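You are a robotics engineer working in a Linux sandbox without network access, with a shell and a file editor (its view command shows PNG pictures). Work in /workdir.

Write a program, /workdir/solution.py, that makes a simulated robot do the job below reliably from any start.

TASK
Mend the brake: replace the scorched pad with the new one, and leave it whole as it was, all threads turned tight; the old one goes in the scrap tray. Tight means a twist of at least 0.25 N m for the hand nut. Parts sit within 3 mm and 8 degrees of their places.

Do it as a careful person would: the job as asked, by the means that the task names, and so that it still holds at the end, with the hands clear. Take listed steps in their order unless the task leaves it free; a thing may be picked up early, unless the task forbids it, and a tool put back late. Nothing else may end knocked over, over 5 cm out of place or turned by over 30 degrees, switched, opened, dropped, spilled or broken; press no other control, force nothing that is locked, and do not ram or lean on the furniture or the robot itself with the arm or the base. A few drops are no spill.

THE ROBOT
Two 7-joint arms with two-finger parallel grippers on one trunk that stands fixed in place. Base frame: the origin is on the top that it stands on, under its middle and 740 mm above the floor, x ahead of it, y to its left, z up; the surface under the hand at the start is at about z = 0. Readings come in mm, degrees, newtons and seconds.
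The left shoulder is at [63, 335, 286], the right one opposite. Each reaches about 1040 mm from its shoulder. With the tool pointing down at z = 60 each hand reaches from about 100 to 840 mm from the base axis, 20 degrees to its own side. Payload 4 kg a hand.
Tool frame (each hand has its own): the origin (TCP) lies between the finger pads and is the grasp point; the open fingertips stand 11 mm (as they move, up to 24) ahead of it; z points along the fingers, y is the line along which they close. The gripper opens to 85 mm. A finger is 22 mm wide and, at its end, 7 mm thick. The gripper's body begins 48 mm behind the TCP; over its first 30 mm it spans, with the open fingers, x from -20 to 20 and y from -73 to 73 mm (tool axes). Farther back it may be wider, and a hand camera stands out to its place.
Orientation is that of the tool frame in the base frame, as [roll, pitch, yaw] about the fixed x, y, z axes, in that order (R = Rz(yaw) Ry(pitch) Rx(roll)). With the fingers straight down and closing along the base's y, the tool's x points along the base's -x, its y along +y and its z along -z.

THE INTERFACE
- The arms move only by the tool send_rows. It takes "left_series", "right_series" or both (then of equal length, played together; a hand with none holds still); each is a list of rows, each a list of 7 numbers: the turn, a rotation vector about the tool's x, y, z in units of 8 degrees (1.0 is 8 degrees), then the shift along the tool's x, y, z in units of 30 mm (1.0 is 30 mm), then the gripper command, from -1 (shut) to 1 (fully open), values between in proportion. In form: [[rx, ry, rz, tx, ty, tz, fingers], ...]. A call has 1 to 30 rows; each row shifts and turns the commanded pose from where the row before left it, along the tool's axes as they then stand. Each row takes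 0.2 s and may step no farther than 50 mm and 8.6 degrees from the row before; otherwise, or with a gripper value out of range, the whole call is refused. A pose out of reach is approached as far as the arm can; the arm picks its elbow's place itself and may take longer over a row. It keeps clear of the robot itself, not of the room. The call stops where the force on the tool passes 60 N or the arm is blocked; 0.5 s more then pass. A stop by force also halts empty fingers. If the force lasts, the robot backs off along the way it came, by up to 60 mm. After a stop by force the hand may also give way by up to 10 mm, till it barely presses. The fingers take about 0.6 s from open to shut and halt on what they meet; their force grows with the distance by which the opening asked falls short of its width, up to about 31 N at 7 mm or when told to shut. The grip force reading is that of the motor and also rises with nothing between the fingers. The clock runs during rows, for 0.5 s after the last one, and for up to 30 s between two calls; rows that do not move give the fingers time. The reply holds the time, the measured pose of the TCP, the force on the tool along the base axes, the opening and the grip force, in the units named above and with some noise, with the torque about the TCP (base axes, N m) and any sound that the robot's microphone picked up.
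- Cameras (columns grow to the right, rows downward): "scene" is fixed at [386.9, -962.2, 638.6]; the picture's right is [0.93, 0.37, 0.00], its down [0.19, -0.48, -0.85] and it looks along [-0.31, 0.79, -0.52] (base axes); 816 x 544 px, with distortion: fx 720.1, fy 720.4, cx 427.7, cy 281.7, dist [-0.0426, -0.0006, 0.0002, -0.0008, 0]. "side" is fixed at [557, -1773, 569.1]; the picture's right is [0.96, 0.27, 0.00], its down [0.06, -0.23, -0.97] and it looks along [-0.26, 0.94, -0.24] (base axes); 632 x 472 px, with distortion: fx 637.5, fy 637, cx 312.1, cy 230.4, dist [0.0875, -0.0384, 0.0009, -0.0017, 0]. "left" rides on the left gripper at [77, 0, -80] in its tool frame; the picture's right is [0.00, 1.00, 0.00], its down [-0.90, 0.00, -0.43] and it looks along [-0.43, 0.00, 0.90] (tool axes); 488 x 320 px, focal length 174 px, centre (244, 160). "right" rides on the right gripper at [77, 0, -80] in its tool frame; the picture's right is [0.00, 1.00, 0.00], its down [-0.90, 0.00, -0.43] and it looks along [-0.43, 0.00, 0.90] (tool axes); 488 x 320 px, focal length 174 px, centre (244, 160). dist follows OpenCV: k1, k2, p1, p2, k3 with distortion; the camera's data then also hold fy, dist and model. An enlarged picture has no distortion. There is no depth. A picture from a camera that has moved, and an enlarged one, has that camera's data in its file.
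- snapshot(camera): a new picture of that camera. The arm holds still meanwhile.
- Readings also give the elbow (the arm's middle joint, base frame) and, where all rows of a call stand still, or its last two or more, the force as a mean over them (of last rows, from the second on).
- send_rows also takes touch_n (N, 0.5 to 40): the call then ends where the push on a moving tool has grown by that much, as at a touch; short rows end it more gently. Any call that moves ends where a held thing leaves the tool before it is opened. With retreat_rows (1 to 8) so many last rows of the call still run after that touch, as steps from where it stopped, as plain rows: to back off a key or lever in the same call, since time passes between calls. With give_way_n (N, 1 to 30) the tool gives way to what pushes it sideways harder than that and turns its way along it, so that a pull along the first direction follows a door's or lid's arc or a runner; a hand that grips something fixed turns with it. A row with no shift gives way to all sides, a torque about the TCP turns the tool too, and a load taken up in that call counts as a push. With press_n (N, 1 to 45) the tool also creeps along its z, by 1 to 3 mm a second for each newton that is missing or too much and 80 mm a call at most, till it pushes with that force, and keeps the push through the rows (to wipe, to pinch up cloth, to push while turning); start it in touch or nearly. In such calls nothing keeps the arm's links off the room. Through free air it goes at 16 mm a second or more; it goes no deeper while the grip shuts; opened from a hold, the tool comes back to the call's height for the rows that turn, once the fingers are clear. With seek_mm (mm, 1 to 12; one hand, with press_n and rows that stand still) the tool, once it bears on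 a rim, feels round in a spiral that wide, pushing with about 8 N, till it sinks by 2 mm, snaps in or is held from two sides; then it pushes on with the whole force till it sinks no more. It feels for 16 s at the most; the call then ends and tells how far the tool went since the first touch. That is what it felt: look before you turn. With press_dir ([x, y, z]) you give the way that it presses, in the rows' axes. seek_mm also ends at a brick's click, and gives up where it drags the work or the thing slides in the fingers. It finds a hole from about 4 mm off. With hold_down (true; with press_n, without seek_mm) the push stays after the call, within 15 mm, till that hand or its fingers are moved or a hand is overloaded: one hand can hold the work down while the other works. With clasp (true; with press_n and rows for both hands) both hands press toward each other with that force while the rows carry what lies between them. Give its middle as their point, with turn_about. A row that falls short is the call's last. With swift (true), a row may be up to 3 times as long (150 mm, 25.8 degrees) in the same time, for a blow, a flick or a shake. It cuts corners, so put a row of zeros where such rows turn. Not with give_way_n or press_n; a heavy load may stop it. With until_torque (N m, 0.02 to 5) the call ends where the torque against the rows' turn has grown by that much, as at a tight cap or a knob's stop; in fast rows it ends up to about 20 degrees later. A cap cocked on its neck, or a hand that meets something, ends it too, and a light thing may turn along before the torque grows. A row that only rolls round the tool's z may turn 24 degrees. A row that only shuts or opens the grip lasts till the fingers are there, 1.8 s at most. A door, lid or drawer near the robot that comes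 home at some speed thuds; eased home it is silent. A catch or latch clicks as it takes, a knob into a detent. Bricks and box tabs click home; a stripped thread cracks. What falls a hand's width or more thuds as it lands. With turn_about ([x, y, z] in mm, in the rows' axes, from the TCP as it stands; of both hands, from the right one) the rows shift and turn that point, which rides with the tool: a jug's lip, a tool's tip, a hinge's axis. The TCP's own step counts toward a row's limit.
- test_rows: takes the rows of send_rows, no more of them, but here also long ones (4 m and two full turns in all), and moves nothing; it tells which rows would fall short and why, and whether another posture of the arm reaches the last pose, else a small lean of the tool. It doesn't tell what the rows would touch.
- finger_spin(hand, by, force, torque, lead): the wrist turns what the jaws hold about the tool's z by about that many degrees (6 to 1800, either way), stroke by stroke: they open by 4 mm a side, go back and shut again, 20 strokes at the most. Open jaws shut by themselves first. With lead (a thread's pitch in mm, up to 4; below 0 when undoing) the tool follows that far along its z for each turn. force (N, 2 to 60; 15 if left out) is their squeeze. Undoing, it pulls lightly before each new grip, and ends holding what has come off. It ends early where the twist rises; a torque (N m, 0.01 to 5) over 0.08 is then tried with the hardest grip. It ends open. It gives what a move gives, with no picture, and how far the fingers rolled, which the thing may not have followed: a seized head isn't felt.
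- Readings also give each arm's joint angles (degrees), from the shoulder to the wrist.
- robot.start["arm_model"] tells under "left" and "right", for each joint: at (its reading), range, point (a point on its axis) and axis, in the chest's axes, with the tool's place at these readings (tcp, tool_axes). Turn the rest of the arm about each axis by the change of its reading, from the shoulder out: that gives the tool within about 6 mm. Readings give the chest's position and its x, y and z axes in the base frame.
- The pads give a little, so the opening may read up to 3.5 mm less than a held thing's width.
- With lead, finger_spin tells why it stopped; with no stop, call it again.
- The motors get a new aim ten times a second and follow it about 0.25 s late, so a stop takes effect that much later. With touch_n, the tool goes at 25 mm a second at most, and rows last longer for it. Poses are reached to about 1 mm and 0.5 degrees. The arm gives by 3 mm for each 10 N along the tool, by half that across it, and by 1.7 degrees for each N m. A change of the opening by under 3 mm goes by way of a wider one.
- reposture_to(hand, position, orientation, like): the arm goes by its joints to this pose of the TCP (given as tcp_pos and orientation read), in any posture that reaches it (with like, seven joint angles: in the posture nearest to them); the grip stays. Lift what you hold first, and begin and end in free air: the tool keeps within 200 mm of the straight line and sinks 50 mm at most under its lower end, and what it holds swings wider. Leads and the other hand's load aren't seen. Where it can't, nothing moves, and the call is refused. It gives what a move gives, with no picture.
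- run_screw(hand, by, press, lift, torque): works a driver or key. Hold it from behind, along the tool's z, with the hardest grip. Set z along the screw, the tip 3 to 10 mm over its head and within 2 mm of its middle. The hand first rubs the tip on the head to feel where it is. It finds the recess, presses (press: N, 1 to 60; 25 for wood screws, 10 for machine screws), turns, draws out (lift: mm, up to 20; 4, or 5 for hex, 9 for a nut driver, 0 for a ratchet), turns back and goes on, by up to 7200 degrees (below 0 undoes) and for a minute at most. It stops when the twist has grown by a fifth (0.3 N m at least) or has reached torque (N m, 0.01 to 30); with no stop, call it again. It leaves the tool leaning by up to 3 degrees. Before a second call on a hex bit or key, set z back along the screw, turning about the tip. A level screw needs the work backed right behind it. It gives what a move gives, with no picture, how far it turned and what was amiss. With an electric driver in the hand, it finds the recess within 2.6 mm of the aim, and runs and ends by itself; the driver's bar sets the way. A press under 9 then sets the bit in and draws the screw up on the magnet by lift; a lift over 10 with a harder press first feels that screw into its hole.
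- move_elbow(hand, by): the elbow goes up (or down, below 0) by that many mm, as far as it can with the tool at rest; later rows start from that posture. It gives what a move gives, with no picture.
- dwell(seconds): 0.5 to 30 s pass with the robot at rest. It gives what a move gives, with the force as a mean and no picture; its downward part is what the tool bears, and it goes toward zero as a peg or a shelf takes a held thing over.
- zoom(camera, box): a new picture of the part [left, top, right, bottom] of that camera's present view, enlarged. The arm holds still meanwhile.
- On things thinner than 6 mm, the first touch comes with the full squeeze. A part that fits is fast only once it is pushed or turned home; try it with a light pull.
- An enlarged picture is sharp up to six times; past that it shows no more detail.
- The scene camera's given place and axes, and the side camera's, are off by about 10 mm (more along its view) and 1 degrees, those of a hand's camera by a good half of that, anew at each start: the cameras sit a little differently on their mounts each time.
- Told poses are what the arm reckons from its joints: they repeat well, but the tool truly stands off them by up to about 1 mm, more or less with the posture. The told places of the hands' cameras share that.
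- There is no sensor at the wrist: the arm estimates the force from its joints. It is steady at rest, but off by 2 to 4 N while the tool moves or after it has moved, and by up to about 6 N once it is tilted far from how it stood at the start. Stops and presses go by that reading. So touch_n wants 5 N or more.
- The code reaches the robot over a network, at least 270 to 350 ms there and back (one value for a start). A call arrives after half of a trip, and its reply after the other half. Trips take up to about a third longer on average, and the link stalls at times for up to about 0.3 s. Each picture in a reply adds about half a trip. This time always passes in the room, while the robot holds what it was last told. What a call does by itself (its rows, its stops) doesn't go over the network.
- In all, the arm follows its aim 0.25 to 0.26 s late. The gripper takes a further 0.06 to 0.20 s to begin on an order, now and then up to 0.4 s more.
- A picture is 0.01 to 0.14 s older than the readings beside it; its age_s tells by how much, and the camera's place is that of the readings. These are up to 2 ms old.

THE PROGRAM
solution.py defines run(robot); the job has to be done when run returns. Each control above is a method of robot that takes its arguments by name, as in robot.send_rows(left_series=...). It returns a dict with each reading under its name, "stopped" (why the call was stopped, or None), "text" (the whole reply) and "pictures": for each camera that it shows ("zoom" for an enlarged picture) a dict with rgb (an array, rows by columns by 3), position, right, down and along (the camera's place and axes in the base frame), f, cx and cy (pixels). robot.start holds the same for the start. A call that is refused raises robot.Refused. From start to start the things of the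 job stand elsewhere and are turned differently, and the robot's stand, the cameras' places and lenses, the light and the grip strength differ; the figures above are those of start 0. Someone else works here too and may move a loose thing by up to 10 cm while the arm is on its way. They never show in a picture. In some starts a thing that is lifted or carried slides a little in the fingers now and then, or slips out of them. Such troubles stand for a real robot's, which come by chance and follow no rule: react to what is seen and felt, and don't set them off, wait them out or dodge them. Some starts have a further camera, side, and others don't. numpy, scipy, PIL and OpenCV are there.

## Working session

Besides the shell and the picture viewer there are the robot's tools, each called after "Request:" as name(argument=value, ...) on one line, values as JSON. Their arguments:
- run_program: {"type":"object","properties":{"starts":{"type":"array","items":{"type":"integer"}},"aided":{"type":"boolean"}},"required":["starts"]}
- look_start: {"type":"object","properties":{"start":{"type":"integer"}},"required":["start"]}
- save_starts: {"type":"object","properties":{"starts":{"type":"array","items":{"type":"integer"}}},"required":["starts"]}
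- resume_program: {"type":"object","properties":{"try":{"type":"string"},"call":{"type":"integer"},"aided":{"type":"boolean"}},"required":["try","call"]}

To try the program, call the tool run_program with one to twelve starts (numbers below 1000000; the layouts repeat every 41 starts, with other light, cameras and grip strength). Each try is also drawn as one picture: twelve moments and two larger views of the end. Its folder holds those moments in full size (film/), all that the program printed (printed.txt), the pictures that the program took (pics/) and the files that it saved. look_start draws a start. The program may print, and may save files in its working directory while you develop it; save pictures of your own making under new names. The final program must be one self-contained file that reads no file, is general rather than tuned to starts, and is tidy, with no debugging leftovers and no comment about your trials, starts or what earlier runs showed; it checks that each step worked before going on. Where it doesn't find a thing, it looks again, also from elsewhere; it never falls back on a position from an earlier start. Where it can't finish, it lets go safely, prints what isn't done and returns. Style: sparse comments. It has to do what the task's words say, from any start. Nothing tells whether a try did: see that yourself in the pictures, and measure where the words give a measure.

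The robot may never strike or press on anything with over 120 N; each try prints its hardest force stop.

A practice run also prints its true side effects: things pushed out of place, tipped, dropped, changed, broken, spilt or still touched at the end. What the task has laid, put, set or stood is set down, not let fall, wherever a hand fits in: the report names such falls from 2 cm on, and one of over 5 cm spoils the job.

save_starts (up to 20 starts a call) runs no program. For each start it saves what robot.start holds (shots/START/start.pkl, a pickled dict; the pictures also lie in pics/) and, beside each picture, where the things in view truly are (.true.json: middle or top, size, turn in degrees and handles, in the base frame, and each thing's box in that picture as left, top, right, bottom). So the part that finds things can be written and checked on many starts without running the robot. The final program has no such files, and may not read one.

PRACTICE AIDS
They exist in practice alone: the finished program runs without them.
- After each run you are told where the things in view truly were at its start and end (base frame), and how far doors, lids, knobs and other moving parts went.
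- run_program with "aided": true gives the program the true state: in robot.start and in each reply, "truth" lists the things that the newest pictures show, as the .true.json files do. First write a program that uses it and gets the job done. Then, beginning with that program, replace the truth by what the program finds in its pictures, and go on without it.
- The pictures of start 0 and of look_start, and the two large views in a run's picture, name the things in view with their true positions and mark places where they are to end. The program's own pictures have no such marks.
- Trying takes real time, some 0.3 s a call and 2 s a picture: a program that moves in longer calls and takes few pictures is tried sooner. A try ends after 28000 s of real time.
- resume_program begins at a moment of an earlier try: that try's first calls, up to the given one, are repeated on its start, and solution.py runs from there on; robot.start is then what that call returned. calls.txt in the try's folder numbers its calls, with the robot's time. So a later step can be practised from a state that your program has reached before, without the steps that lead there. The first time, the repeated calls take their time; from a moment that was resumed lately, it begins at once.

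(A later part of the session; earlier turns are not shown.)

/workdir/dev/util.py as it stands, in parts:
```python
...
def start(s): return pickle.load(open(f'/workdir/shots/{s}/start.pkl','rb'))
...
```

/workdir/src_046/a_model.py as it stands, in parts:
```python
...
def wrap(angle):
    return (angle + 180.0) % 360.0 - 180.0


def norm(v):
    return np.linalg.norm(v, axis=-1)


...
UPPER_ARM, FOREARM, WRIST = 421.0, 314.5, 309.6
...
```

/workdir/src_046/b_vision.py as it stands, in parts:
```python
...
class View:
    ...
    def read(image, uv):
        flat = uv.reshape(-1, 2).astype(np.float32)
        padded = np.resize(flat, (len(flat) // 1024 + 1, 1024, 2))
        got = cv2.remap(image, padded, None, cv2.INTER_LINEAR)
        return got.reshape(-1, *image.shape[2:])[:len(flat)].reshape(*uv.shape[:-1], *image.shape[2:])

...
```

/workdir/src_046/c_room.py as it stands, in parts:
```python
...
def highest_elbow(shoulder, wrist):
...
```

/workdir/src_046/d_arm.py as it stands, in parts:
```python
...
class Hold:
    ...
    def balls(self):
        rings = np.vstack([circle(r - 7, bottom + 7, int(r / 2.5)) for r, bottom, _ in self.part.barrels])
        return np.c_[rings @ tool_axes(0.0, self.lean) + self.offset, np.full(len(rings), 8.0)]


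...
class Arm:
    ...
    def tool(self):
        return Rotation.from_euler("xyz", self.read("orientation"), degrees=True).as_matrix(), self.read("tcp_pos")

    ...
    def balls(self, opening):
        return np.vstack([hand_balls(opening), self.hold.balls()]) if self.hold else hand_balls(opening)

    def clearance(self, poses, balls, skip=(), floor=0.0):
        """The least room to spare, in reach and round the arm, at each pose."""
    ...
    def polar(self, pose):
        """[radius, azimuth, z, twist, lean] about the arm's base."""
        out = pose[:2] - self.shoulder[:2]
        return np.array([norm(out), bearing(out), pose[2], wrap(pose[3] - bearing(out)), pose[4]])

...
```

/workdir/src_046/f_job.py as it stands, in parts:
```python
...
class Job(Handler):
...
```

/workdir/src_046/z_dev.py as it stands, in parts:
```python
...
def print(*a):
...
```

```bash
cd /workdir/dev && cat > postures.py <<'E'
from util import *
import os
class F:
    Refused=KeyError
    def __init__(s,st): s.start=st
rows=[]
for s in sorted(map(int,os.listdir('/workdir/shots'))):
    st=start(s); j=Job(F(st))
    for a in j.arms:
        q=a.read('joint angles'); p=a.polar(a.pose()); roll=a.roll_sense*q[6]; tw=roll+wrap(p[3]-roll)
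        axes,tcp=a.tool(); off=norm(a.read('elbow')-highest_elbow(a.shoulder,tcp-WRIST*axes[:,2]))
        c=a.clearance(a.pose()[None],a.balls(85))[0]
        rows.append((s,a.name,q,p,tw,off,c,a.pose()))
print(len(rows)//2,'starts')
for n in('left','right'):
    R=[r for r in rows if r[1]==n]
    print(n,'pose min/max',np.min([r[7][:3] for r in R],0),np.max([r[7][:3] for r in R],0),'q',np.min([r[2] for r in R],0),np.max([r[2] for r in R],0),'elbow off',np.percentile([r[5] for r in R],[50,90,100]))
for s,n,q,p,tw,off,c,pose in rows:
    if q[1]<3 or abs(tw)>166 or c<0 or abs(q[2])>90 or q[5]<0: print(s,s%41,n,q.round(),'xyz',pose[:3].round(),'tw %.0f off %.0f clear %.0f'%(tw,off,c))
E
python3 postures.py
```

```text
144 starts
left pose min/max [341.2 -88.2 265.3] [544.3 631.6 396.7] q [-130.   -38.9  -68.3   30.   -36.2   72.4 -160.5] [ 53.2  50.8  53.3 100.4  25.4 106.6 156. ] elbow off [  9.2  42.  280.3]
right pose min/max [ 325.3 -652.4  266.1] [495.8  74.4 394.9] q [ -36.2  -44.3  -76.1   53.7  -23.    71.7 -156.4] [106.2  34.4  92.9 104.4  40.4  98.4 148.4] elbow off [ 35.9  85.  304. ]
2 2 right [-25.  34. -66.  83.  30.  83. 139.] xyz [ 496. -224.  297.] tw 166 off 156 clear 2
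3 3 left [ 40.  49.  -3.  38.   2.  93. 138.] xyz [537. -86. 266.] tw -139 off 11 clear -20
7 7 left [-130.  -39.  -68.   98.  -36.   97. -118.] xyz [378. 391. 334.] tw 169 off 280 clear -1
8 8 left [ 15.   3. -17.  90.   1.  87. 148.] xyz [341. 158. 383.] tw -149 off 10 clear 19
8 8 right [ 16.   2. -16.  88.   1.  90. 148.] xyz [ 340. -162.  395.] tw 149 off 9 clear 19
25 25 left [ 35.  51. -20.  37.  15.  94. 133.] xyz [536. -87. 265.] tw -139 off 40 clear -21
36 36 right [  -5.    3.   23.   90.   -1.   87. -152.] xyz [ 362. -482.  381.] tw -153 off 3 clear 15
43 2 right [-33.  34. -76.  83.  33.  88. 138.] xyz [ 481. -254.  320.] tw 170 off 181 clear -2
51 10 right [ -26.    0.    3.   93.    0.   87. -151.] xyz [ 338. -483.  378.] tw -151 off 5 clear 17
53 12 right [ 46.  23.  -1.  85.   0.  72. 133.] xyz [376.   9. 266.] tw 133 off 8 clear -20
158 35 right [ 51.  27.   0.  78.  -0.  74. 129.] xyz [371.  57. 266.] tw 129 off 5 clear -20
543 10 right [106. -44.  67. 104.  40.  95. 138.] xyz [ 377. -391.  312.] tw 191 off 304 clear -1
606 32 right [  56.   14.   93.  102.  -14.   79. -140.] xyz [ 372. -441.  322.] tw -160 off 105 clear 8
607 33 right [ -14.    0.   13.   94.   -0.   86. -153.] xyz [ 345. -472.  375.] tw -154 off 4 clear 14
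617 2 right [-36.  30. -75.  81.  29.  90. 144.] xyz [ 472. -270.  346.] tw 172 off 164 clear -4
623 8 left [-17.  28. -48.  84.  21.  78. 148.] xyz [496. 223. 287.] tw -166 off 107 clear 1
626 11 right [  12.   13.   43.   99.   -9.   72. -147.] xyz [ 408. -476.  286.] tw -157 off 50 clear -0
642 27 left [ 40.  49.  -2.  38.   2.  93. 138.] xyz [536. -88. 267.] tw -139 off 10 clear -19
643 28 right [ 52.  26.   2.  80.  -1.  74. 131.] xyz [373.  48. 266.] tw 130 off 1 clear -20
645 30 right [ -28.   -1.    1.   95.    0.   86. -150.] xyz [ 325. -479.  375.] tw -151 off 5 clear 17
668 12 right [ 50.  27.   0.  79.  -0.  74. 130.] xyz [373.  48. 266.] tw 130 off 6 clear -20
```

```bash
cd /workdir && cmp solution.py dev/final_v2.py && wc -l src/*.py && cat src/d_arm.py
```

```text
   222 src/a_model.py
   469 src/b_vision.py
   182 src/c_room.py
   451 src/d_arm.py
   222 src/e_look.py
   459 src/f_job.py
   174 src/z_dev.py
  2179 total


# ---------------------------------------------------------------- the arms

HEADINGS = np.arange(-180.0, 180.0, 15.0)


@dataclass
class Hold:
    """A part in the fingers: its middle in the tool frame, and the lean that makes it upright."""
    part: Part
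    offset: np.ndarray
    lean: float
    doubtful: bool

    def poses(self, middles, headings, leans):
        """Tool poses that rest the part where it would stand at these middles: for each, each heading and lean."""
        index, heading, lean = grid(np.arange(len(middles)), headings, leans).T
        tcp = np.asarray(middles)[index.astype(int)] - tool_axes(heading, lean) @ self.offset
        tcp[:, 2] += self.part.standoff(lean - self.lean) - self.part.half
        return np.c_[tcp, heading, lean]

    def balls(self):
        rings = np.vstack([circle(r - 7, bottom + 7, int(r / 2.5)) for r, bottom, _ in self.part.barrels])
        return np.c_[rings @ tool_axes(0.0, self.lean) + self.offset, np.full(len(rings), 8.0)]


def grasps(part, middles, headings, leans, tilted=False):
    """Tool poses for gripping a part across its width: for each middle, each heading and lean."""
    index, heading, lean = grid(np.arange(len(middles)), headings, leans).T
    depth = max(part.depth, 6.0) if tilted else part.depth - np.minimum(0.12 * abs(lean), part.depth)
    back = (tip_ahead(part.width) - depth) * np.ones(len(lean))
    tcp = np.asarray(middles)[index.astype(int)] - back[:, None] * tool_axes(heading, lean)[..., 2]
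    return np.c_[tcp, heading, lean]


def righting(part, lie, heading):
    """The change of lean that sets a part upright, and how far it lies askew to the fingers."""
    axis = lie.axes[:, 2]
    angle = np.degrees(np.arctan2(level(heading) @ axis, axis[2]))
    askew = np.degrees(np.arcsin(np.minimum(abs(level(heading + 90) @ axis), 1)))
    return (wrap(2 * angle - 60) / 2 + 30 if part.reversible else wrap(angle - 60) + 60), askew


class Chain:
    """An arm's seven joints, to foresee where its elbow goes."""

    def __init__(self, model, chest):
        self.zero, self.axes, self.tool_axes = (np.array(model[key]) for key in ("at", "axis", "tool_axes"))
        self.points = np.vstack([model["point"], model["tcp"]]) + chest

    def posture(self, angles):
        """The places of the joints and the TCP, the joints' axes and the tool's."""
        frames = list(accumulate(rotation(self.axes * (angles - self.zero)[:, None]), np.matmul))
        links, axes = np.einsum("nij,knj->kni", frames, [np.diff(self.points, axis=0), self.axes])
        return np.cumsum(np.vstack([self.points[0], links]), 0), axes, frames[-1] @ self.tool_axes.T

    def follow(self, angles, poses):
        """Shoulder, elbow and wrist, now and at each pose. The arm turns its joints as little as it can."""
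        points, axes, tool = self.posture(angles)
        passed = [points]
        for pose in poses:
            for _ in range(2):
                turn = Rotation.from_matrix(tool_axes(pose[3], pose[4]) @ tool.T).as_rotvec()
                rates = np.c_[np.cross(axes, points[-1] - points[:-1]) / 1000, axes]
                error = np.r_[(pose[:3] - points[-1]) / 1000, turn]
                angles = angles + np.degrees(rates @ np.linalg.solve(rates.T @ rates + 1e-4 * np.eye(6), error))
                points, axes, tool = self.posture(angles)
            passed.append(points)
        return np.swapaxes(passed, 0, 1)[[1, 3, 5]]


class Arm:
    def __init__(self, robot, readings, room, name):
        self.robot, self.readings, self.room, self.name = robot, readings, room, name
        self.chain = Chain(robot.start["arm_model"][name], readings["chest position"])
        self.shoulder = at(self.chain.points[0], readings["chest position"][2])
        self.roll_sense = np.sign(self.chain.axes[6, 2])
        self.other = self.hold = None
        self.blocked_at, self.came_by = [], []
        self.opening = OPEN
        self.aim = self.tool()
        self.camera = HandCamera(robot.start["pictures"][name], self.aim[1])
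        room.shoulders.append(self.shoulder)

    def read(self, what):
        return np.array(self.readings[f"{self.name}_{what}"], float)

    @property
    def width(self):
        return float(self.read("gripper_width"))

    def tool(self):
        return Rotation.from_euler("xyz", self.read("orientation"), degrees=True).as_matrix(), self.read("tcp_pos")

    def pose(self, tool=None):
        axes, tcp = tool or self.tool()
        return np.r_[tcp, bearing(axes[:, 1]) + 90, np.degrees(np.arcsin(axes[2, 0]))]

    def held_middle(self):
        axes, tcp = self.tool()
        return tcp + axes @ self.hold.offset

    def picture(self, target=None, radius=0.0):
        """The whole view, or an enlarged one of what lies within `radius` of the target."""
        if target is None:
            return self.robot.snapshot(camera=self.name)["pictures"][self.name]
        axes, tcp = self.tool()
        return self.robot.zoom(camera=self.name, box=self.camera.box((target - tcp) @ axes, radius))["pictures"]["zoom"]

    def look(self, target=None, radius=75.0):
        view = self.camera.view(self.picture(target, radius), self.width)
        for shoulder in self.room.shoulders:
            if target is not None and norm(at(target - shoulder)) < 85:
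                view.hide(ARM_BASE + at(shoulder))
        if self.hold:
            upright = self.tool()[0] @ tool_axes(0.0, self.hold.lean).T
            view.hide(body_of(self.hold.part).points @ upright.T + self.held_middle())
        return view

    def calibrate(self):
        axes, tcp = self.tool()
        self.camera.calibrate(self.picture(tcp - 8 * axes[:, 2], 46), self.width)

    # ---- moving

    def row(self, turn=(0, 0, 0), shift=(0, 0, 0)):
        return [float(v) for v in (*np.divide(turn, 8), *np.divide(shift, 30), 2 * self.opening / OPEN - 1)]

    def rows_through(self, poses):
        rows, (axes, tcp) = [], self.aim
        for pose in poses:
            ahead = tool_axes(pose[3], pose[4])
            rows.append(self.row(Rotation.from_matrix(axes.T @ ahead).as_rotvec(degrees=True), (pose[:3] - tcp) @ axes))
            axes, tcp = ahead, pose[:3]
        return rows

    def rows_to(self, goal, step=40.0):
        start = self.pose(self.aim)
        change = np.r_[goal[:3] - start[:3], wrap(goal[3:] - start[3:])]
        count = int(max(norm(change[:3]) / step, norm(change[3:]) / 7.5)) + 1
        return self.rows_through(start + change * np.arange(1, count + 1)[:, None] / count)

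    def rows_round(self, angle, rise):
        """Rows that turn the upright tool counter-clockwise and raise it; faster ones would swing the elbow."""
        count = int(abs(angle) / 13) + 1
        return [self.row((0, 0, -angle / count), (0, 0, -rise / count))] * count

    def play(self, rows, **options):
        self.readings.update(self.robot.send_rows(**{f"{self.name}_series": rows}, **options))

    def send(self, rows, **options):
        """Plays the rows; gives "touch" or "short" if they did not all run, else None."""
        for first in range(0, len(rows), 30):
            axes, tcp = start = self.aim
            self.play(rows[first:first + 30], **options)
            for row in np.array(rows[first:first + 30]):
                axes, tcp = axes @ rotation(8 * row[:3]), tcp + axes @ (30 * row[3:6])
            self.aim = axes, tcp
            stopped, short = self.readings["stopped"], "out of reach" in self.readings["text"]
            if stopped and "row's line" in stopped:
                way = (tcp - start[1]) / max(norm(tcp - start[1]), 1e-6)
                self.aim = axes, start[1] + way * ((self.tool()[1] - start[1]) @ way)
            elif stopped or short:
                self.aim = self.tool()
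            if self.hold and self.width < 6:
                self.lose_hold()
            if stopped and not options:
                raise Blocked(f"the {self.name} arm was stopped: {stopped}")
            if stopped or short:
                return "touch" if stopped else "short"
        return None

    def mend_drift(self):
        self.aim = self.aim[0], self.aim[1] + 0.3 * (self.tool()[1] - self.aim[1])

    def lose_hold(self):
        part = self.hold.part
        self.release(part.opening)
        self.aim = self.tool()
        raise Trouble(f"the {part.name} slipped out of the fingers")

    def line(self, goal, step=15.0):
        if self.send(self.rows_to(goal, step)):
            raise Trouble(f"the {self.name} hand fell short")

    def rise(self, by):
        self.line(raised(self.pose(self.aim), by))

    def feel_down(self, height, force=8.0, way=UP):
        """Lowers the tool to this height or till it touches; gives how far above it the tool ended."""
        pose = self.pose(self.aim)
        if self.send(self.rows_to(raised(pose, (height - pose[2]) * way / way[2]), 4.0), touch_n=force) == "short":
            raise Trouble(f"the {self.name} hand fell short")
        return self.pose()[2] - height

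    def seek(self, width):
        self.send([self.row()] * 3, press_n=8, seek_mm=width, press_dir=[float(v) for v in -self.tool()[0][2]])
        self.aim = self.tool()

    def set_fingers(self, opening):
        self.opening = opening
        self.send([self.row()])

    def take_hold(self, part, lie):
        axes, tcp = self.tool()
        heading, lean = self.pose(self.aim)[3:]
        offset = (lie.middle - tcp) @ axes * [1, 0, 1]
        self.hold = Hold(part, offset, lean + righting(part, lie, heading)[0], doubtful=lie.tilt > 0)
        del self.room.parts[part]

    def release(self, opening):
        """Opens the fingers. The part counts as lost till it is seen again."""
        self.room.lose(self.hold.part, self.held_middle())
        self.hold, self.opening = None, opening
        self.play([self.row()])

    def raise_elbow(self):
        axes, tcp = self.tool()
        if norm(self.read("elbow") - highest_elbow(self.shoulder, tcp - WRIST * axes[:, 2])) > 70:
            self.readings.update(self.robot.move_elbow(hand=self.name, by=300))

    # ---- planning

    def to_arm(self, points):
        axes, tcp = self.tool()
        elbow, wrist = self.read("elbow"), tcp - WRIST * axes[:, 2]
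        return np.min([to_rod(points, self.shoulder, elbow, 50), to_rod(points, elbow, wrist, 50),
                       to_rod(points, wrist, tcp, 60),
                       to_rod(points, tcp - 70 * axes[:, 2], tcp - 150 * axes[:, 2], 100)], 0)

    def balls(self, opening):
        return np.vstack([hand_balls(opening), self.hold.balls()]) if self.hold else hand_balls(opening)

    def clearance(self, poses, balls, skip=(), floor=0.0):
        """The least room to spare, in reach and round the arm, at each pose."""
        axes, tcp = tool_axes(poses[:, 3], poses[:, 4]), poses[:, :3]
        hand, radii = tcp[:, None] + balls[:, :3] @ axes.transpose(0, 2, 1), balls[:, 3]
        wrist = tcp - WRIST * axes[..., 2]
        elbow = highest_elbow(self.shoulder, wrist)
        points = np.concatenate([hand, along_links(self.shoulder, elbow, wrist)], 1)
        gaps = [self.room.gap(points, skip, floor), self.room.before_wall(points), to_mast(points) - 4,
                to_shoulder(points, self.other.shoulder) + 1]
        if "arm" not in skip:
            gaps.append(self.other.to_arm(points) - 2)
        around = np.min(gaps, 0) - np.r_[radii, np.full(points.shape[1] - len(radii), 50.0)]
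        own = np.minimum(to_shoulder(hand, self.shoulder), to_rod(hand, self.shoulder, elbow[:, None], 50)) - radii
        over_bench = (hand[..., 2] - radii)[:, radii > 10].min(1) - 8
        # the arm itself gives the other one's base a wider berth
        base = self.other.shoulder + [4, 4 * np.sign(self.other.shoulder[1]), 0]
        by_base = [to_shoulder(tcp - back * axes[..., 2], base) - radius for back, radius in ((108, 62), (230, 57))]
        by_base.append((to_shoulder(hand, base) - radii - 0.2 * abs(balls[:, 1]))[:, radii > 18].min(1))
        sway = self.room.before_wall(elbow) - min(120, self.room.before_wall(self.shoulder) - 35)
        ahead, forearm = wrist - self.shoulder, wrist - elbow
        bend = 114 - angle_between(forearm, axes[..., 2])
        # where the tool can come in line with the forearm, the wrist may flip over
        flip = 2 + angle_between(ahead, axes[..., 2]) - angle_between(ahead, forearm)
        twist = 168 - abs(wrap(poses[:, 3] - bearing(ahead)))
        return np.min([around.min(1), own.min(1) - 2, np.where(over_bench < 0, over_bench, np.inf), *by_base, sway,
                       norm(ahead) - 248, 728 - norm(ahead), 2 * bend, 2 * flip, twist], 0)

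    def spare(self, goals, rise, opening, skip=()):
        """The empty hand's clearance on the way down to each goal; what lies under the fingertips is no matter."""
        balls, heights = hand_balls(opening), np.linspace(0, rise, 1 + int(np.max(rise) / 30 + 0.9))
        floor = (goals[:, 2:3] + tool_axes(goals[:, 3], goals[:, 4])[:, 2] @ balls[:, :3].T - balls[:, 3]).min(1)
        return np.min([self.clearance(raised(goals, by), balls, skip, floor[:, None] + 1) for by in heights], 0)

    def polar(self, pose):
        """[radius, azimuth, z, twist, lean] about the arm's base."""
        out = pose[:2] - self.shoulder[:2]
        return np.array([norm(out), bearing(out), pose[2], wrap(pose[3] - bearing(out)), pose[4]])

    def trail(self, knots, step):
        """Poses through polar knots, at most `step` mm and a fifth as many degrees apart."""
        points = []
        for a, b in zip(knots, knots[1:]):
            d = b - a
            length = norm([d[0], np.radians(d[1]) * max(a[0], b[0]), d[2]])
            count = int(np.ceil(max(length, 5 * np.hypot(d[1] + d[3], d[4])) / step - 1e-3))
            points += [a + d * (i + 1) / count for i in range(count)]
        radius, azimuth, z, twist, lean = np.array(points or knots[-1:]).T
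        return np.c_[self.shoulder[:2] + radius[:, None] * level(azimuth)[:, :2], z, azimuth + twist, lean]

    def routes(self, goal, barred):
        """Clear routes that shun the barred poses: up, round and down, drawn in if need be, or by a third place."""
        a, b = self.polar(self.pose(self.aim)), self.polar(goal)
        roll = self.roll_sense * self.read("joint angles")[6]
        a[3] = roll + wrap(a[3] - roll)
        lowest = max(a[2], b[2])

        def mixed(place, z, turn):
            return np.r_[place[:2], z, turn[3:]]

        def plain_shapes():
            heights = [lowest] + [z for z in (80, 110, 150, 190, 240, 300, 370) if z > lowest + 10]
            for z, inward in sorted(grid(heights, [0, 50, 110, 190]), key=sum):
                up, over = mixed(a, z, a), mixed(b, z, b)
                start, end = (np.r_[min(a[0], b[0]) - inward if inward else p[0], p[1:]] for p in (up, over))
                for between in ([], [mixed(start, z, b)], [mixed(end, z, a)]):
                    yield [up, start, *between, end, over]

        def odd_shapes():
            chance = np.random.default_rng(0)
            for spread in np.linspace(0.3, 1.3, 150):
                via = (a + b) / 2 + spread * chance.normal(size=5) * [90, 12, 0, 60, 5]
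                za, via[2], zb = chance.uniform([a[2], lowest, b[2]], lowest + 160 * spread)
                yield [mixed(a, za, a), mixed(via, via[2], a if chance.random() < 0.5 else via), via, mixed(b, zb, b)]

        def clear(knots, least, gain):
            """A hand that begins with too little room has to gain this much of it with each mm."""
            for step in (60, 14):
                spare = self.clearance(self.trail(knots, step), balls)
                if (spare + 2 < np.minimum(ends[0] + gain * step * np.arange(len(spare)), least)).any():
                    return False
            return True

        balls = self.balls(max(self.width, self.opening))
        ends = self.clearance(np.array([self.pose(self.aim), goal]), balls)
        for shapes, wanted in ((plain_shapes, 18.0), (plain_shapes, 6.0), (odd_shapes, 6.0)):
            least = np.clip(ends.min(), 1.0, wanted)
            for shape in shapes():
                route = self.trail([a, *shape, b], 39)
                if near_any(route[1:-1], barred):
                    continue
                if clear([*shape, b], least, 0.2) and clear([a, shape[0]], least, 0.0):
                    yield route

    def swung_out(self, poses):
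        """Those of the poses at which the elbow would have swung into something."""
        links = along_links(*self.chain.follow(self.read("joint angles"), poses))
        gaps = np.minimum(self.room.gap(links), self.room.before_wall(links)).min(1) - 50
        return list(poses[gaps[1:] < min(gaps[0] - 3, 0)])

    def shortfalls(self, poses):
        """Those of the poses that the arm says it would not reach in passing through them."""
        poses = poses[::-len(poses) // 30][::-1]
        text = self.robot.test_rows(**{f"{self.name}_series": self.rows_through(poses)})["text"]
        rows = text.partition("would fall short")[2].partition("(")[0]
        return [poses[int(row) - 1] for row in re.findall(r"\d+", rows)]

    def hitches(self, poses):
        return self.swung_out(poses) or self.shortfalls(poses)

    def detour(self, spots):
        """The cost of places for the wrist that the mast cuts off from this arm."""
        return 400.0 * (np.sign(self.shoulder[1]) * bearing(spots[:, :2] - self.shoulder[:2]) < -106)

    def ranked(self, goals, cost, rise, opening, skip):
        """The goals that are clear, the best first."""
        twist = wrap(goals[:, 3] - bearing(goals[:, :2] - self.shoulder[:2]))
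        cost = cost + 0.08 * abs(twist - self.polar(self.pose())[3]) + 0.04 * abs(twist)
        cost += self.detour(goals[:, :3] - WRIST * tool_axes(goals[:, 3], goals[:, 4])[..., 2])
        order, found = np.argsort(cost), []
        for some in np.array_split(order, len(order) // 600 + 1):
            spare = self.spare(goals[some], rise, opening, skip)
            found += [(cost[i] + 2.5 * max(22 - s, 0), i) for i, s in zip(some, spare) if s > 0]
            if len(found) > 150:
                break
        return goals[[i for _, i in sorted(found)]]

    def follow(self, route):
        """Tells whether the arm got through."""
        self.came_by = np.vstack([self.pose(self.aim), route])
        try:
            short = self.send(self.rows_through(route))
        except Blocked:
            self.back_off()
            raise
        if short:
            self.back_off()
        return not short

    def back_off(self):
        """Goes back a little from where the arm was held up, and shuns that place."""
        off = self.came_by - self.pose()
        here = (norm(off[:, :3]) + 5 * norm(wrap(off[:, 3:]))).argmin()
        self.blocked_at.append(self.came_by[here])
        for pose in self.came_by[:here][::-1][:3]:
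            self.line(pose)

    def way_back(self):
        """The last route in reverse, as far as it is still clear; nothing if the hand has left its end."""
        if not near_any(self.pose()[None], self.came_by[-1:]):
            return []
        route = self.came_by[::-1]
        clear = self.clearance(route, self.balls(max(self.width, self.opening))) > -2
        return route[:np.argmin([*clear, False])]

    def travel(self, goals, rise, in_stages=True):
        """Goes to `rise` above the first goal that a route leads to and gives that goal; None if there is none."""
        self.raise_elbow()
        failed, barred, stages = list(self.blocked_at), list(self.blocked_at), []
        for goal in goals:
            if len(failed) > 14 or near_any(goal[None], failed):
                continue
            for route in islice(self.routes(raised(goal, rise), barred), 7):
                short = self.hitches(np.vstack([route, goal]))
                if not short and self.follow(route):
                    self.mend_drift()
                    return goal
                if not short:
                    stages = []
                    break
                reached = norm(route - short[0]).argmin()
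                stages.append(route[:max(reached - 1, 0)])
                stuck = norm(short[-1] - goal) < 1e-6
                if stuck and reached > len(route) / 2 - 1:
                    break
                barred += short[:1] if stuck else short
            failed.append(goal)
        # go part of the way and raise the elbow again, or back out of a corner
        for stage in (*stages, self.way_back()) if in_stages else ():
            if len(stage) > 3 and not self.hitches(stage):
                self.follow(stage)
                self.came_by = []
                return self.travel(goals, rise, False)
        return None

    def approach(self, goals, cost=0.0, rise=0.0, opening=None, skip=()):
        """Goes to `rise` above the best goal that can be reached and gives that goal; None if there is none."""
        opening = self.hold.part.opening if self.hold else opening or self.opening
        goals = self.ranked(goals, cost, rise, opening, skip)
        if not len(goals):
            return None
        self.opening = SHUT if self.hold else opening
        goal = self.travel(goals, rise)
        if not self.hold and abs(self.width - opening) > 4:
            self.set_fingers(opening)
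        return goal

    def go(self, *args, **options):
        goal = self.approach(*args, **options)
        if goal is None:
            raise NoWay(f"the {self.name} arm finds no way there")
        return goal

    def stand_aside(self, places):
        """Moves hand and elbow away from where the other arm is to work."""
        here = self.polar(self.pose())
        radius, azimuth, twist = grid([320, 400, 480], span(160, 10), [np.clip(here[3], -140, 140)]).T
        tcp = at(self.shoulder, 305) + radius[:, None] * level(azimuth)
        elbow = highest_elbow(self.shoulder, tcp + WRIST * UP)
        off = [norm(p[:, None, :2] - np.array(places)[:, :2]).min(1) for p in (elbow, tcp)]
        cost = 0.25 * abs(azimuth - here[1]) - np.minimum(off[0], 350) - 0.5 * np.minimum(off[1], 450)
        self.go(np.c_[tcp, azimuth + twist, 0 * twist], cost)
        self.raise_elbow()


def near_any(poses, others):
    return any(((norm(poses[:, :3] - other[:3]) < 30) & (norm(wrap(poses[:, 3:] - other[3:]) * [1, 4]) < 20)).any()
               for other in others)
```

```bash
cd /workdir && cat src/e_look.py && cat dev/postures.py dev/q543.py
```

```text
# ---------------------------------------------------------------- looking

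HIGH, LOW, NEAR = 300.0, 190.0, 165.0


class Lookout:
    """Finds the things and keeps the room up to date."""

    def __init__(self, robot):
        self.robot, self.room = robot, Room()
        readings = dict(robot.start)
        left, right = self.arms = [Arm(robot, readings, self.room, name) for name in ("left", "right")]
        left.other, right.other = right, left
        self.main = self.arm = left
        self.views = []         # wide ones, of the search in hand
        self.viewpoints = []
        self.just_found = set()

    def use(self, arm, *places):
        if arm is not self.arm:
            self.arm.stand_aside([self.room.stud, *places])
            self.arm = arm

    def fixed_views(self):
        names = [name for name in ("scene", "side") if name in self.robot.start["pictures"]]
        return [View(self.robot.snapshot(camera=name)["pictures"][name]) for name in names]

    def of_bench(self, view):
        for solid in (in_base(LEAFLET_SOLID, self.room.leaflet), *MAST_SOLIDS):
            view.hide(solid)
        return view

    def overlook(self, target, height):
        """Brings a hand's camera over a place, to see it from a new side; tells whether it could."""
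        for arm in (self.arm, self.arm.other)[:1 if self.arm.hold else 2]:
            goals, cost = self.lookouts(arm, target, height)
            if not (arm.spare(goals, 0, arm.opening, ["arm"]) > 0).any():
                continue
            self.use(arm, target)
            if arm.approach(goals, cost) is not None:
                axes, tcp = arm.tool()
                self.viewpoints.append((target, tcp + axes @ HAND_CAMERA))
                return True
        return False

    def lookouts(self, arm, target, height):
        """Tool poses from which the hand's camera sees a place, and their costs."""
        goals = grid(span(280, 40) + target[0], span(280, 40) + target[1], [height, height + 60], HEADINGS[::2], [0.0])
        axes = tool_axes(goals[:, 3], goals[:, 4])
        ray = goals[:, :3] + axes @ HAND_CAMERA - target
        right, down, along = np.einsum("ni,nij->jn", -ray, axes @ HAND_CAMERA_AXES)
        framed = (abs(right) < 0.7 * along) & (-0.6 * along < down) & (down < -0.05 * along)
        goals, ray = goals[framed], ray[framed]
        line = target + np.linspace(0.1, 0.9, 12)[:, None] * ray[:, None]
        blocked = np.min([self.room.to_robot(line), self.room.gap(line, ["shaft", *STACK[1:]]) + 12], (0, 2)) < 12
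        cost = 1.5 * abs(angle_between(ray, UP) - 18) + 200 * blocked
        cost += 0.3 * goals[:, 2] + 0.05 * norm(goals[:, :3] - arm.pose()[:3])
        for seen, eye in self.viewpoints:
            if norm(seen - target) < 40:
                cost += 4 * np.maximum(38 - angle_between(ray, eye - target), 0)
        return goals, cost

    def widen_search(self, place):
        """Adds a view of the bench round a place, from a new side."""
        self.overlook(at(place, 20), HIGH)
        self.views = self.views[-8:] + [self.of_bench(self.arm.look())]

    # ---- the brake, the leaflet, the bench and the tray

    def survey(self):
        pictures = self.robot.start["pictures"]
        self.views = [View(pictures[name]) for name in ("scene", "side") if name in pictures]
        for arm in self.arms:
            arm.camera.calibrate(pictures[arm.name], arm.width)
            self.views.append(arm.camera.view(pictures[arm.name], arm.width))
        homes, tried = [arm.pose() for arm in self.arms], []

        def untried(spots):
            return np.prod([norm(spots - spot) > 70 for spot in tried], 0)

        for x, turn in ((250, 0), (330, 70), (200, -70), (330, 140), (200, -140)):
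            for arm, (_, y, _, heading, _) in zip(self.arms, homes):
                goals = grid(span(40, 40), span(40, 40), [0], span(20, 20), [0])
                goals += [x, np.clip(y, -500, 500), 380, heading + turn, 0]
                arm.approach(goals, norm(goals - goals.mean(0)))
                arm.calibrate()
            self.views += [arm.look() for arm in self.arms] + self.fixed_views()
            for near in vote(self.views, brake_look, untried):
                if self.place_brake(near):
                    return
                tried.append(near)
        raise Trouble("the brake is not in sight")

    def look_round(self, spot):
        arm, views = self.main, []
        out = bearing(spot - arm.shoulder)
        for twist in np.sign(arm.polar(arm.pose())[3]) * np.array([115, 0, -115]):
            back, across, turn = grid(np.arange(0.0, 220, 40), span(80, 40), span(30, 10)).T
            tcp = at(spot, HIGH + 5) - back[:, None] * level(out) + across[:, None] * level(out + 90)
            cost = 0.3 * np.hypot(back, across) + abs(turn)
            if arm.approach(np.c_[tcp, out + twist + turn, 0 * turn], cost) is not None:
                views.append(arm.look())
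        return views

    def place_brake(self, near):
        room = self.room
        self.main = self.arm = max(self.arms, key=lambda arm: norm(at(arm.shoulder) - near))
        self.main.other.stand_aside([near])
        close = self.look_round(near)
        self.views += close + self.fixed_views()
        results = [align(view, WHOLE_BRAKE, near, 45, 5, np.arange(0.0, 90, 7.5)) for view in close]
        brake, met = max(results, key=lambda result: result[1], default=(None, 0))
        if met < 0.5:
            return False
        room.leaflet, met = find_leaflet(self.views, brake)
        if met < 0.5:
            self.views += self.look_round(at(brake + room.leaflet) / 2)
            room.leaflet, _ = find_leaflet(self.views, brake)
        brake[2] += 90 * np.round(wrap(room.leaflet[2] - brake[2]) / 90)
        room.brake = brake
        self.views = [self.of_bench(view) for view in self.views]
        by_hand = [view for view in self.views if not view.fixed]
        room.reach = np.array([bench_reach(by_hand, brake, side, room.footprints()) for side in SIDES])
        room.parts = {part: Lie(room.seat(part)) for part in STACK}
        return True

    def tray_in(self, views):
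        """Looks for the tray in these views; tells whether it is there."""
        nears = vote(views, tray_look, count=2) + ([] if self.room.tray is None else [at(self.room.tray)])
        results = [measure_tray(view, near) for near in nears for view in views
                   if not view.fixed and view.share("red", near + patch(30, 20)) > 0.4]
        tray, merit = max(results, key=lambda result: result[1], default=(None, 0))
        if merit > 0.3:
            self.room.tray = tray
        return merit > 0.3

    def find_tray(self):
        for _ in range(4):
            if self.views and self.tray_in(self.views):
                return
            self.views += [self.of_bench(view) for view in self.fixed_views()]
            self.widen_search((vote(self.views, tray_look) or [self.room.stud])[0])
        raise Trouble("the scrap tray is not in sight")

    def centre_on_nut(self):
        """Sights the nut from two sides, which tells the stud's place from the error in the camera's."""
        arm, room, rows, places = self.main, self.room, [], []
        goals = raised(grasps(NUT, [room.seat(NUT)], HEADINGS, [0.0]), 45)
        for side in (90, -90):
            arm.go(goals, abs(wrap(HEADINGS - bearing(room.stud - arm.shoulder) - side)), opening=NUT.opening)
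            seen = measure_shifted(arm.look(room.seat(NUT)), NUT, room.parts[NUT], 10)
            if seen is None:
                raise Trouble("the hand nut is not in sight")
            rows.append(np.c_[np.eye(2), arm.tool()[0][:2, :2]])
            places.append(seen.middle[:2])
        solved = np.linalg.lstsq(np.vstack(rows + [0.2 * np.eye(4)[2:]]), np.r_[(*places, [0, 0])], rcond=None)[0]
        room.brake[:2] = solved[:2]
        arm.camera.eye = arm.camera.eye - at(solved[2:])
        room.parts.update({part: Lie(room.seat(part)) for part in STACK})

    def find_scorched_pad(self):
        arm, room = self.main, self.room
        self.use(arm)
        self.overlook(at(room.brake, PAD_TOP), NEAR)
        view = arm.look(at(room.brake, 35), 90)
        place, met = align(view, OPEN_BRAKE, room.stud, 2, 2, np.arange(0.0, 60, 3))
        pads = in_base(POCKETS, at(room.brake, place[2]))
        sound = view.share("orange", pads[:, None] + patch(9, NEW_PAD.half))
        if met < 0.4 or np.sort(sound)[1] - sound.min() < 0.3:
            raise Trouble("no scorched pad stands out")
        room.pocket, room.sound_pads = pads[sound.argmin()], np.delete(pads, sound.argmin(), 0)
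        room.parts[OLD_PAD] = Lie(room.pocket)

    # ---- the loose parts

    def find(self, part):
        """Searches for a lost part: where its colour shows, where it last was, and on the brake."""
        room, last, tried = self.room, at(self.room.lost[part]), []

        def likely(spots):
            high = spots + 15 * UP
            vacant = (room.gap(high, ["tray"]) > 0) & (room.to_robot(high) > 0)
            visits = sum(norm(spots - seen * [1, 1, 0]) < 35 for seen, _ in self.viewpoints)
            return vacant * np.exp(-norm(spots - last) / 300) * 0.7 ** visits

        if self.viewpoints:
            self.views += [self.of_bench(view) for view in self.fixed_views()]
        self.widen_search(last)
        for near in vote(self.views, part_look(part), likely, 2) + [last, room.stud]:
            if any(norm(near - spot) < 25 for spot in tried):
                continue
            tried.append(near)
            lie = self.examine(part, near)
            if lie:
                room.put(part, lie)
                self.just_found.add(part)
                self.views, self.viewpoints = [], []
                return
        raise Trouble(f"the {part.name} is not to be found")

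    def examine(self, part, near):
        """The lie of a part that rests on anything near this place, from two sides; None if it is not there."""
        target, views = at(near, 30), []
        for _ in range(2):
            if not self.overlook(target, LOW):
                return None
            views.append(self.arm.look(target, 90 + part.radius))
        middles = square(60, 4, np.arange(part.half, 125, 4)) + near
        lies = measure_tumbled(views, part, middles[self.room.could_rest(part, middles)])
        return next((lie for lie in lies if self.room.admits(part, lie)), None)

    def sight(self, part, lie, half=12.0):
        """Measures a part from close above. It is lost if it is not within `half` of this lie."""
        seen = measure_shifted(self.arm.look(lie.middle), part, lie, half)
        trusted = part in self.just_found
        self.just_found.discard(part)
        if not seen and not trusted:
            self.room.lose(part, lie.middle)
            raise Trouble(f"the {part.name} is not where it should be")
        self.room.put(part, seen or lie)
from util import *
import os
class F:
    Refused=KeyError
    def __init__(s,st): s.start=st
rows=[]
for s in sorted(map(int,os.listdir('/workdir/shots'))):
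    st=start(s); j=Job(F(st))
    for a in j.arms:
        q=a.read('joint angles'); p=a.polar(a.pose()); roll=a.roll_sense*q[6]; tw=roll+wrap(p[3]-roll)
        axes,tcp=a.tool(); off=norm(a.read('elbow')-highest_elbow(a.shoulder,tcp-WRIST*axes[:,2]))
        c=a.clearance(a.pose()[None],a.balls(85))[0]
        rows.append((s,a.name,q,p,tw,off,c,a.pose()))
print(len(rows)//2,'starts')
for n in('left','right'):
    R=[r for r in rows if r[1]==n]
    print(n,'pose min/max',np.min([r[7][:3] for r in R],0),np.max([r[7][:3] for r in R],0),'q',np.min([r[2] for r in R],0),np.max([r[2] for r in R],0),'elbow off',np.percentile([r[5] for r in R],[50,90,100]))
for s,n,q,p,tw,off,c,pose in rows:
    if q[1]<3 or abs(tw)>166 or c<0 or abs(q[2])>90 or q[5]<0: print(s,s%41,n,q.round(),'xyz',pose[:3].round(),'tw %.0f off %.0f clear %.0f'%(tw,off,c))
from util import *
class F:
    Refused=KeyError
    def __init__(s,st): s.start=st
st=start(543); j=Job(F(st))
for a in j.arms:
    print(a.name,a.pose(),'q',a.read('joint angles'),'elbow',a.read('elbow'),'polar',a.polar(a.pose()),'roll',a.roll_sense*a.read('joint angles')[6],'clear',a.clearance(a.pose()[None],a.balls(85)))
    print('  range',st['arm_model'][a.name]['range'])
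for s in (10,0,1,2):
    jj=Job(F(start(s))); print(s,[(a.pose().round(),a.read('joint angles').round(),a.polar(a.pose())[3].round()) for a in jj.arms][1])
```

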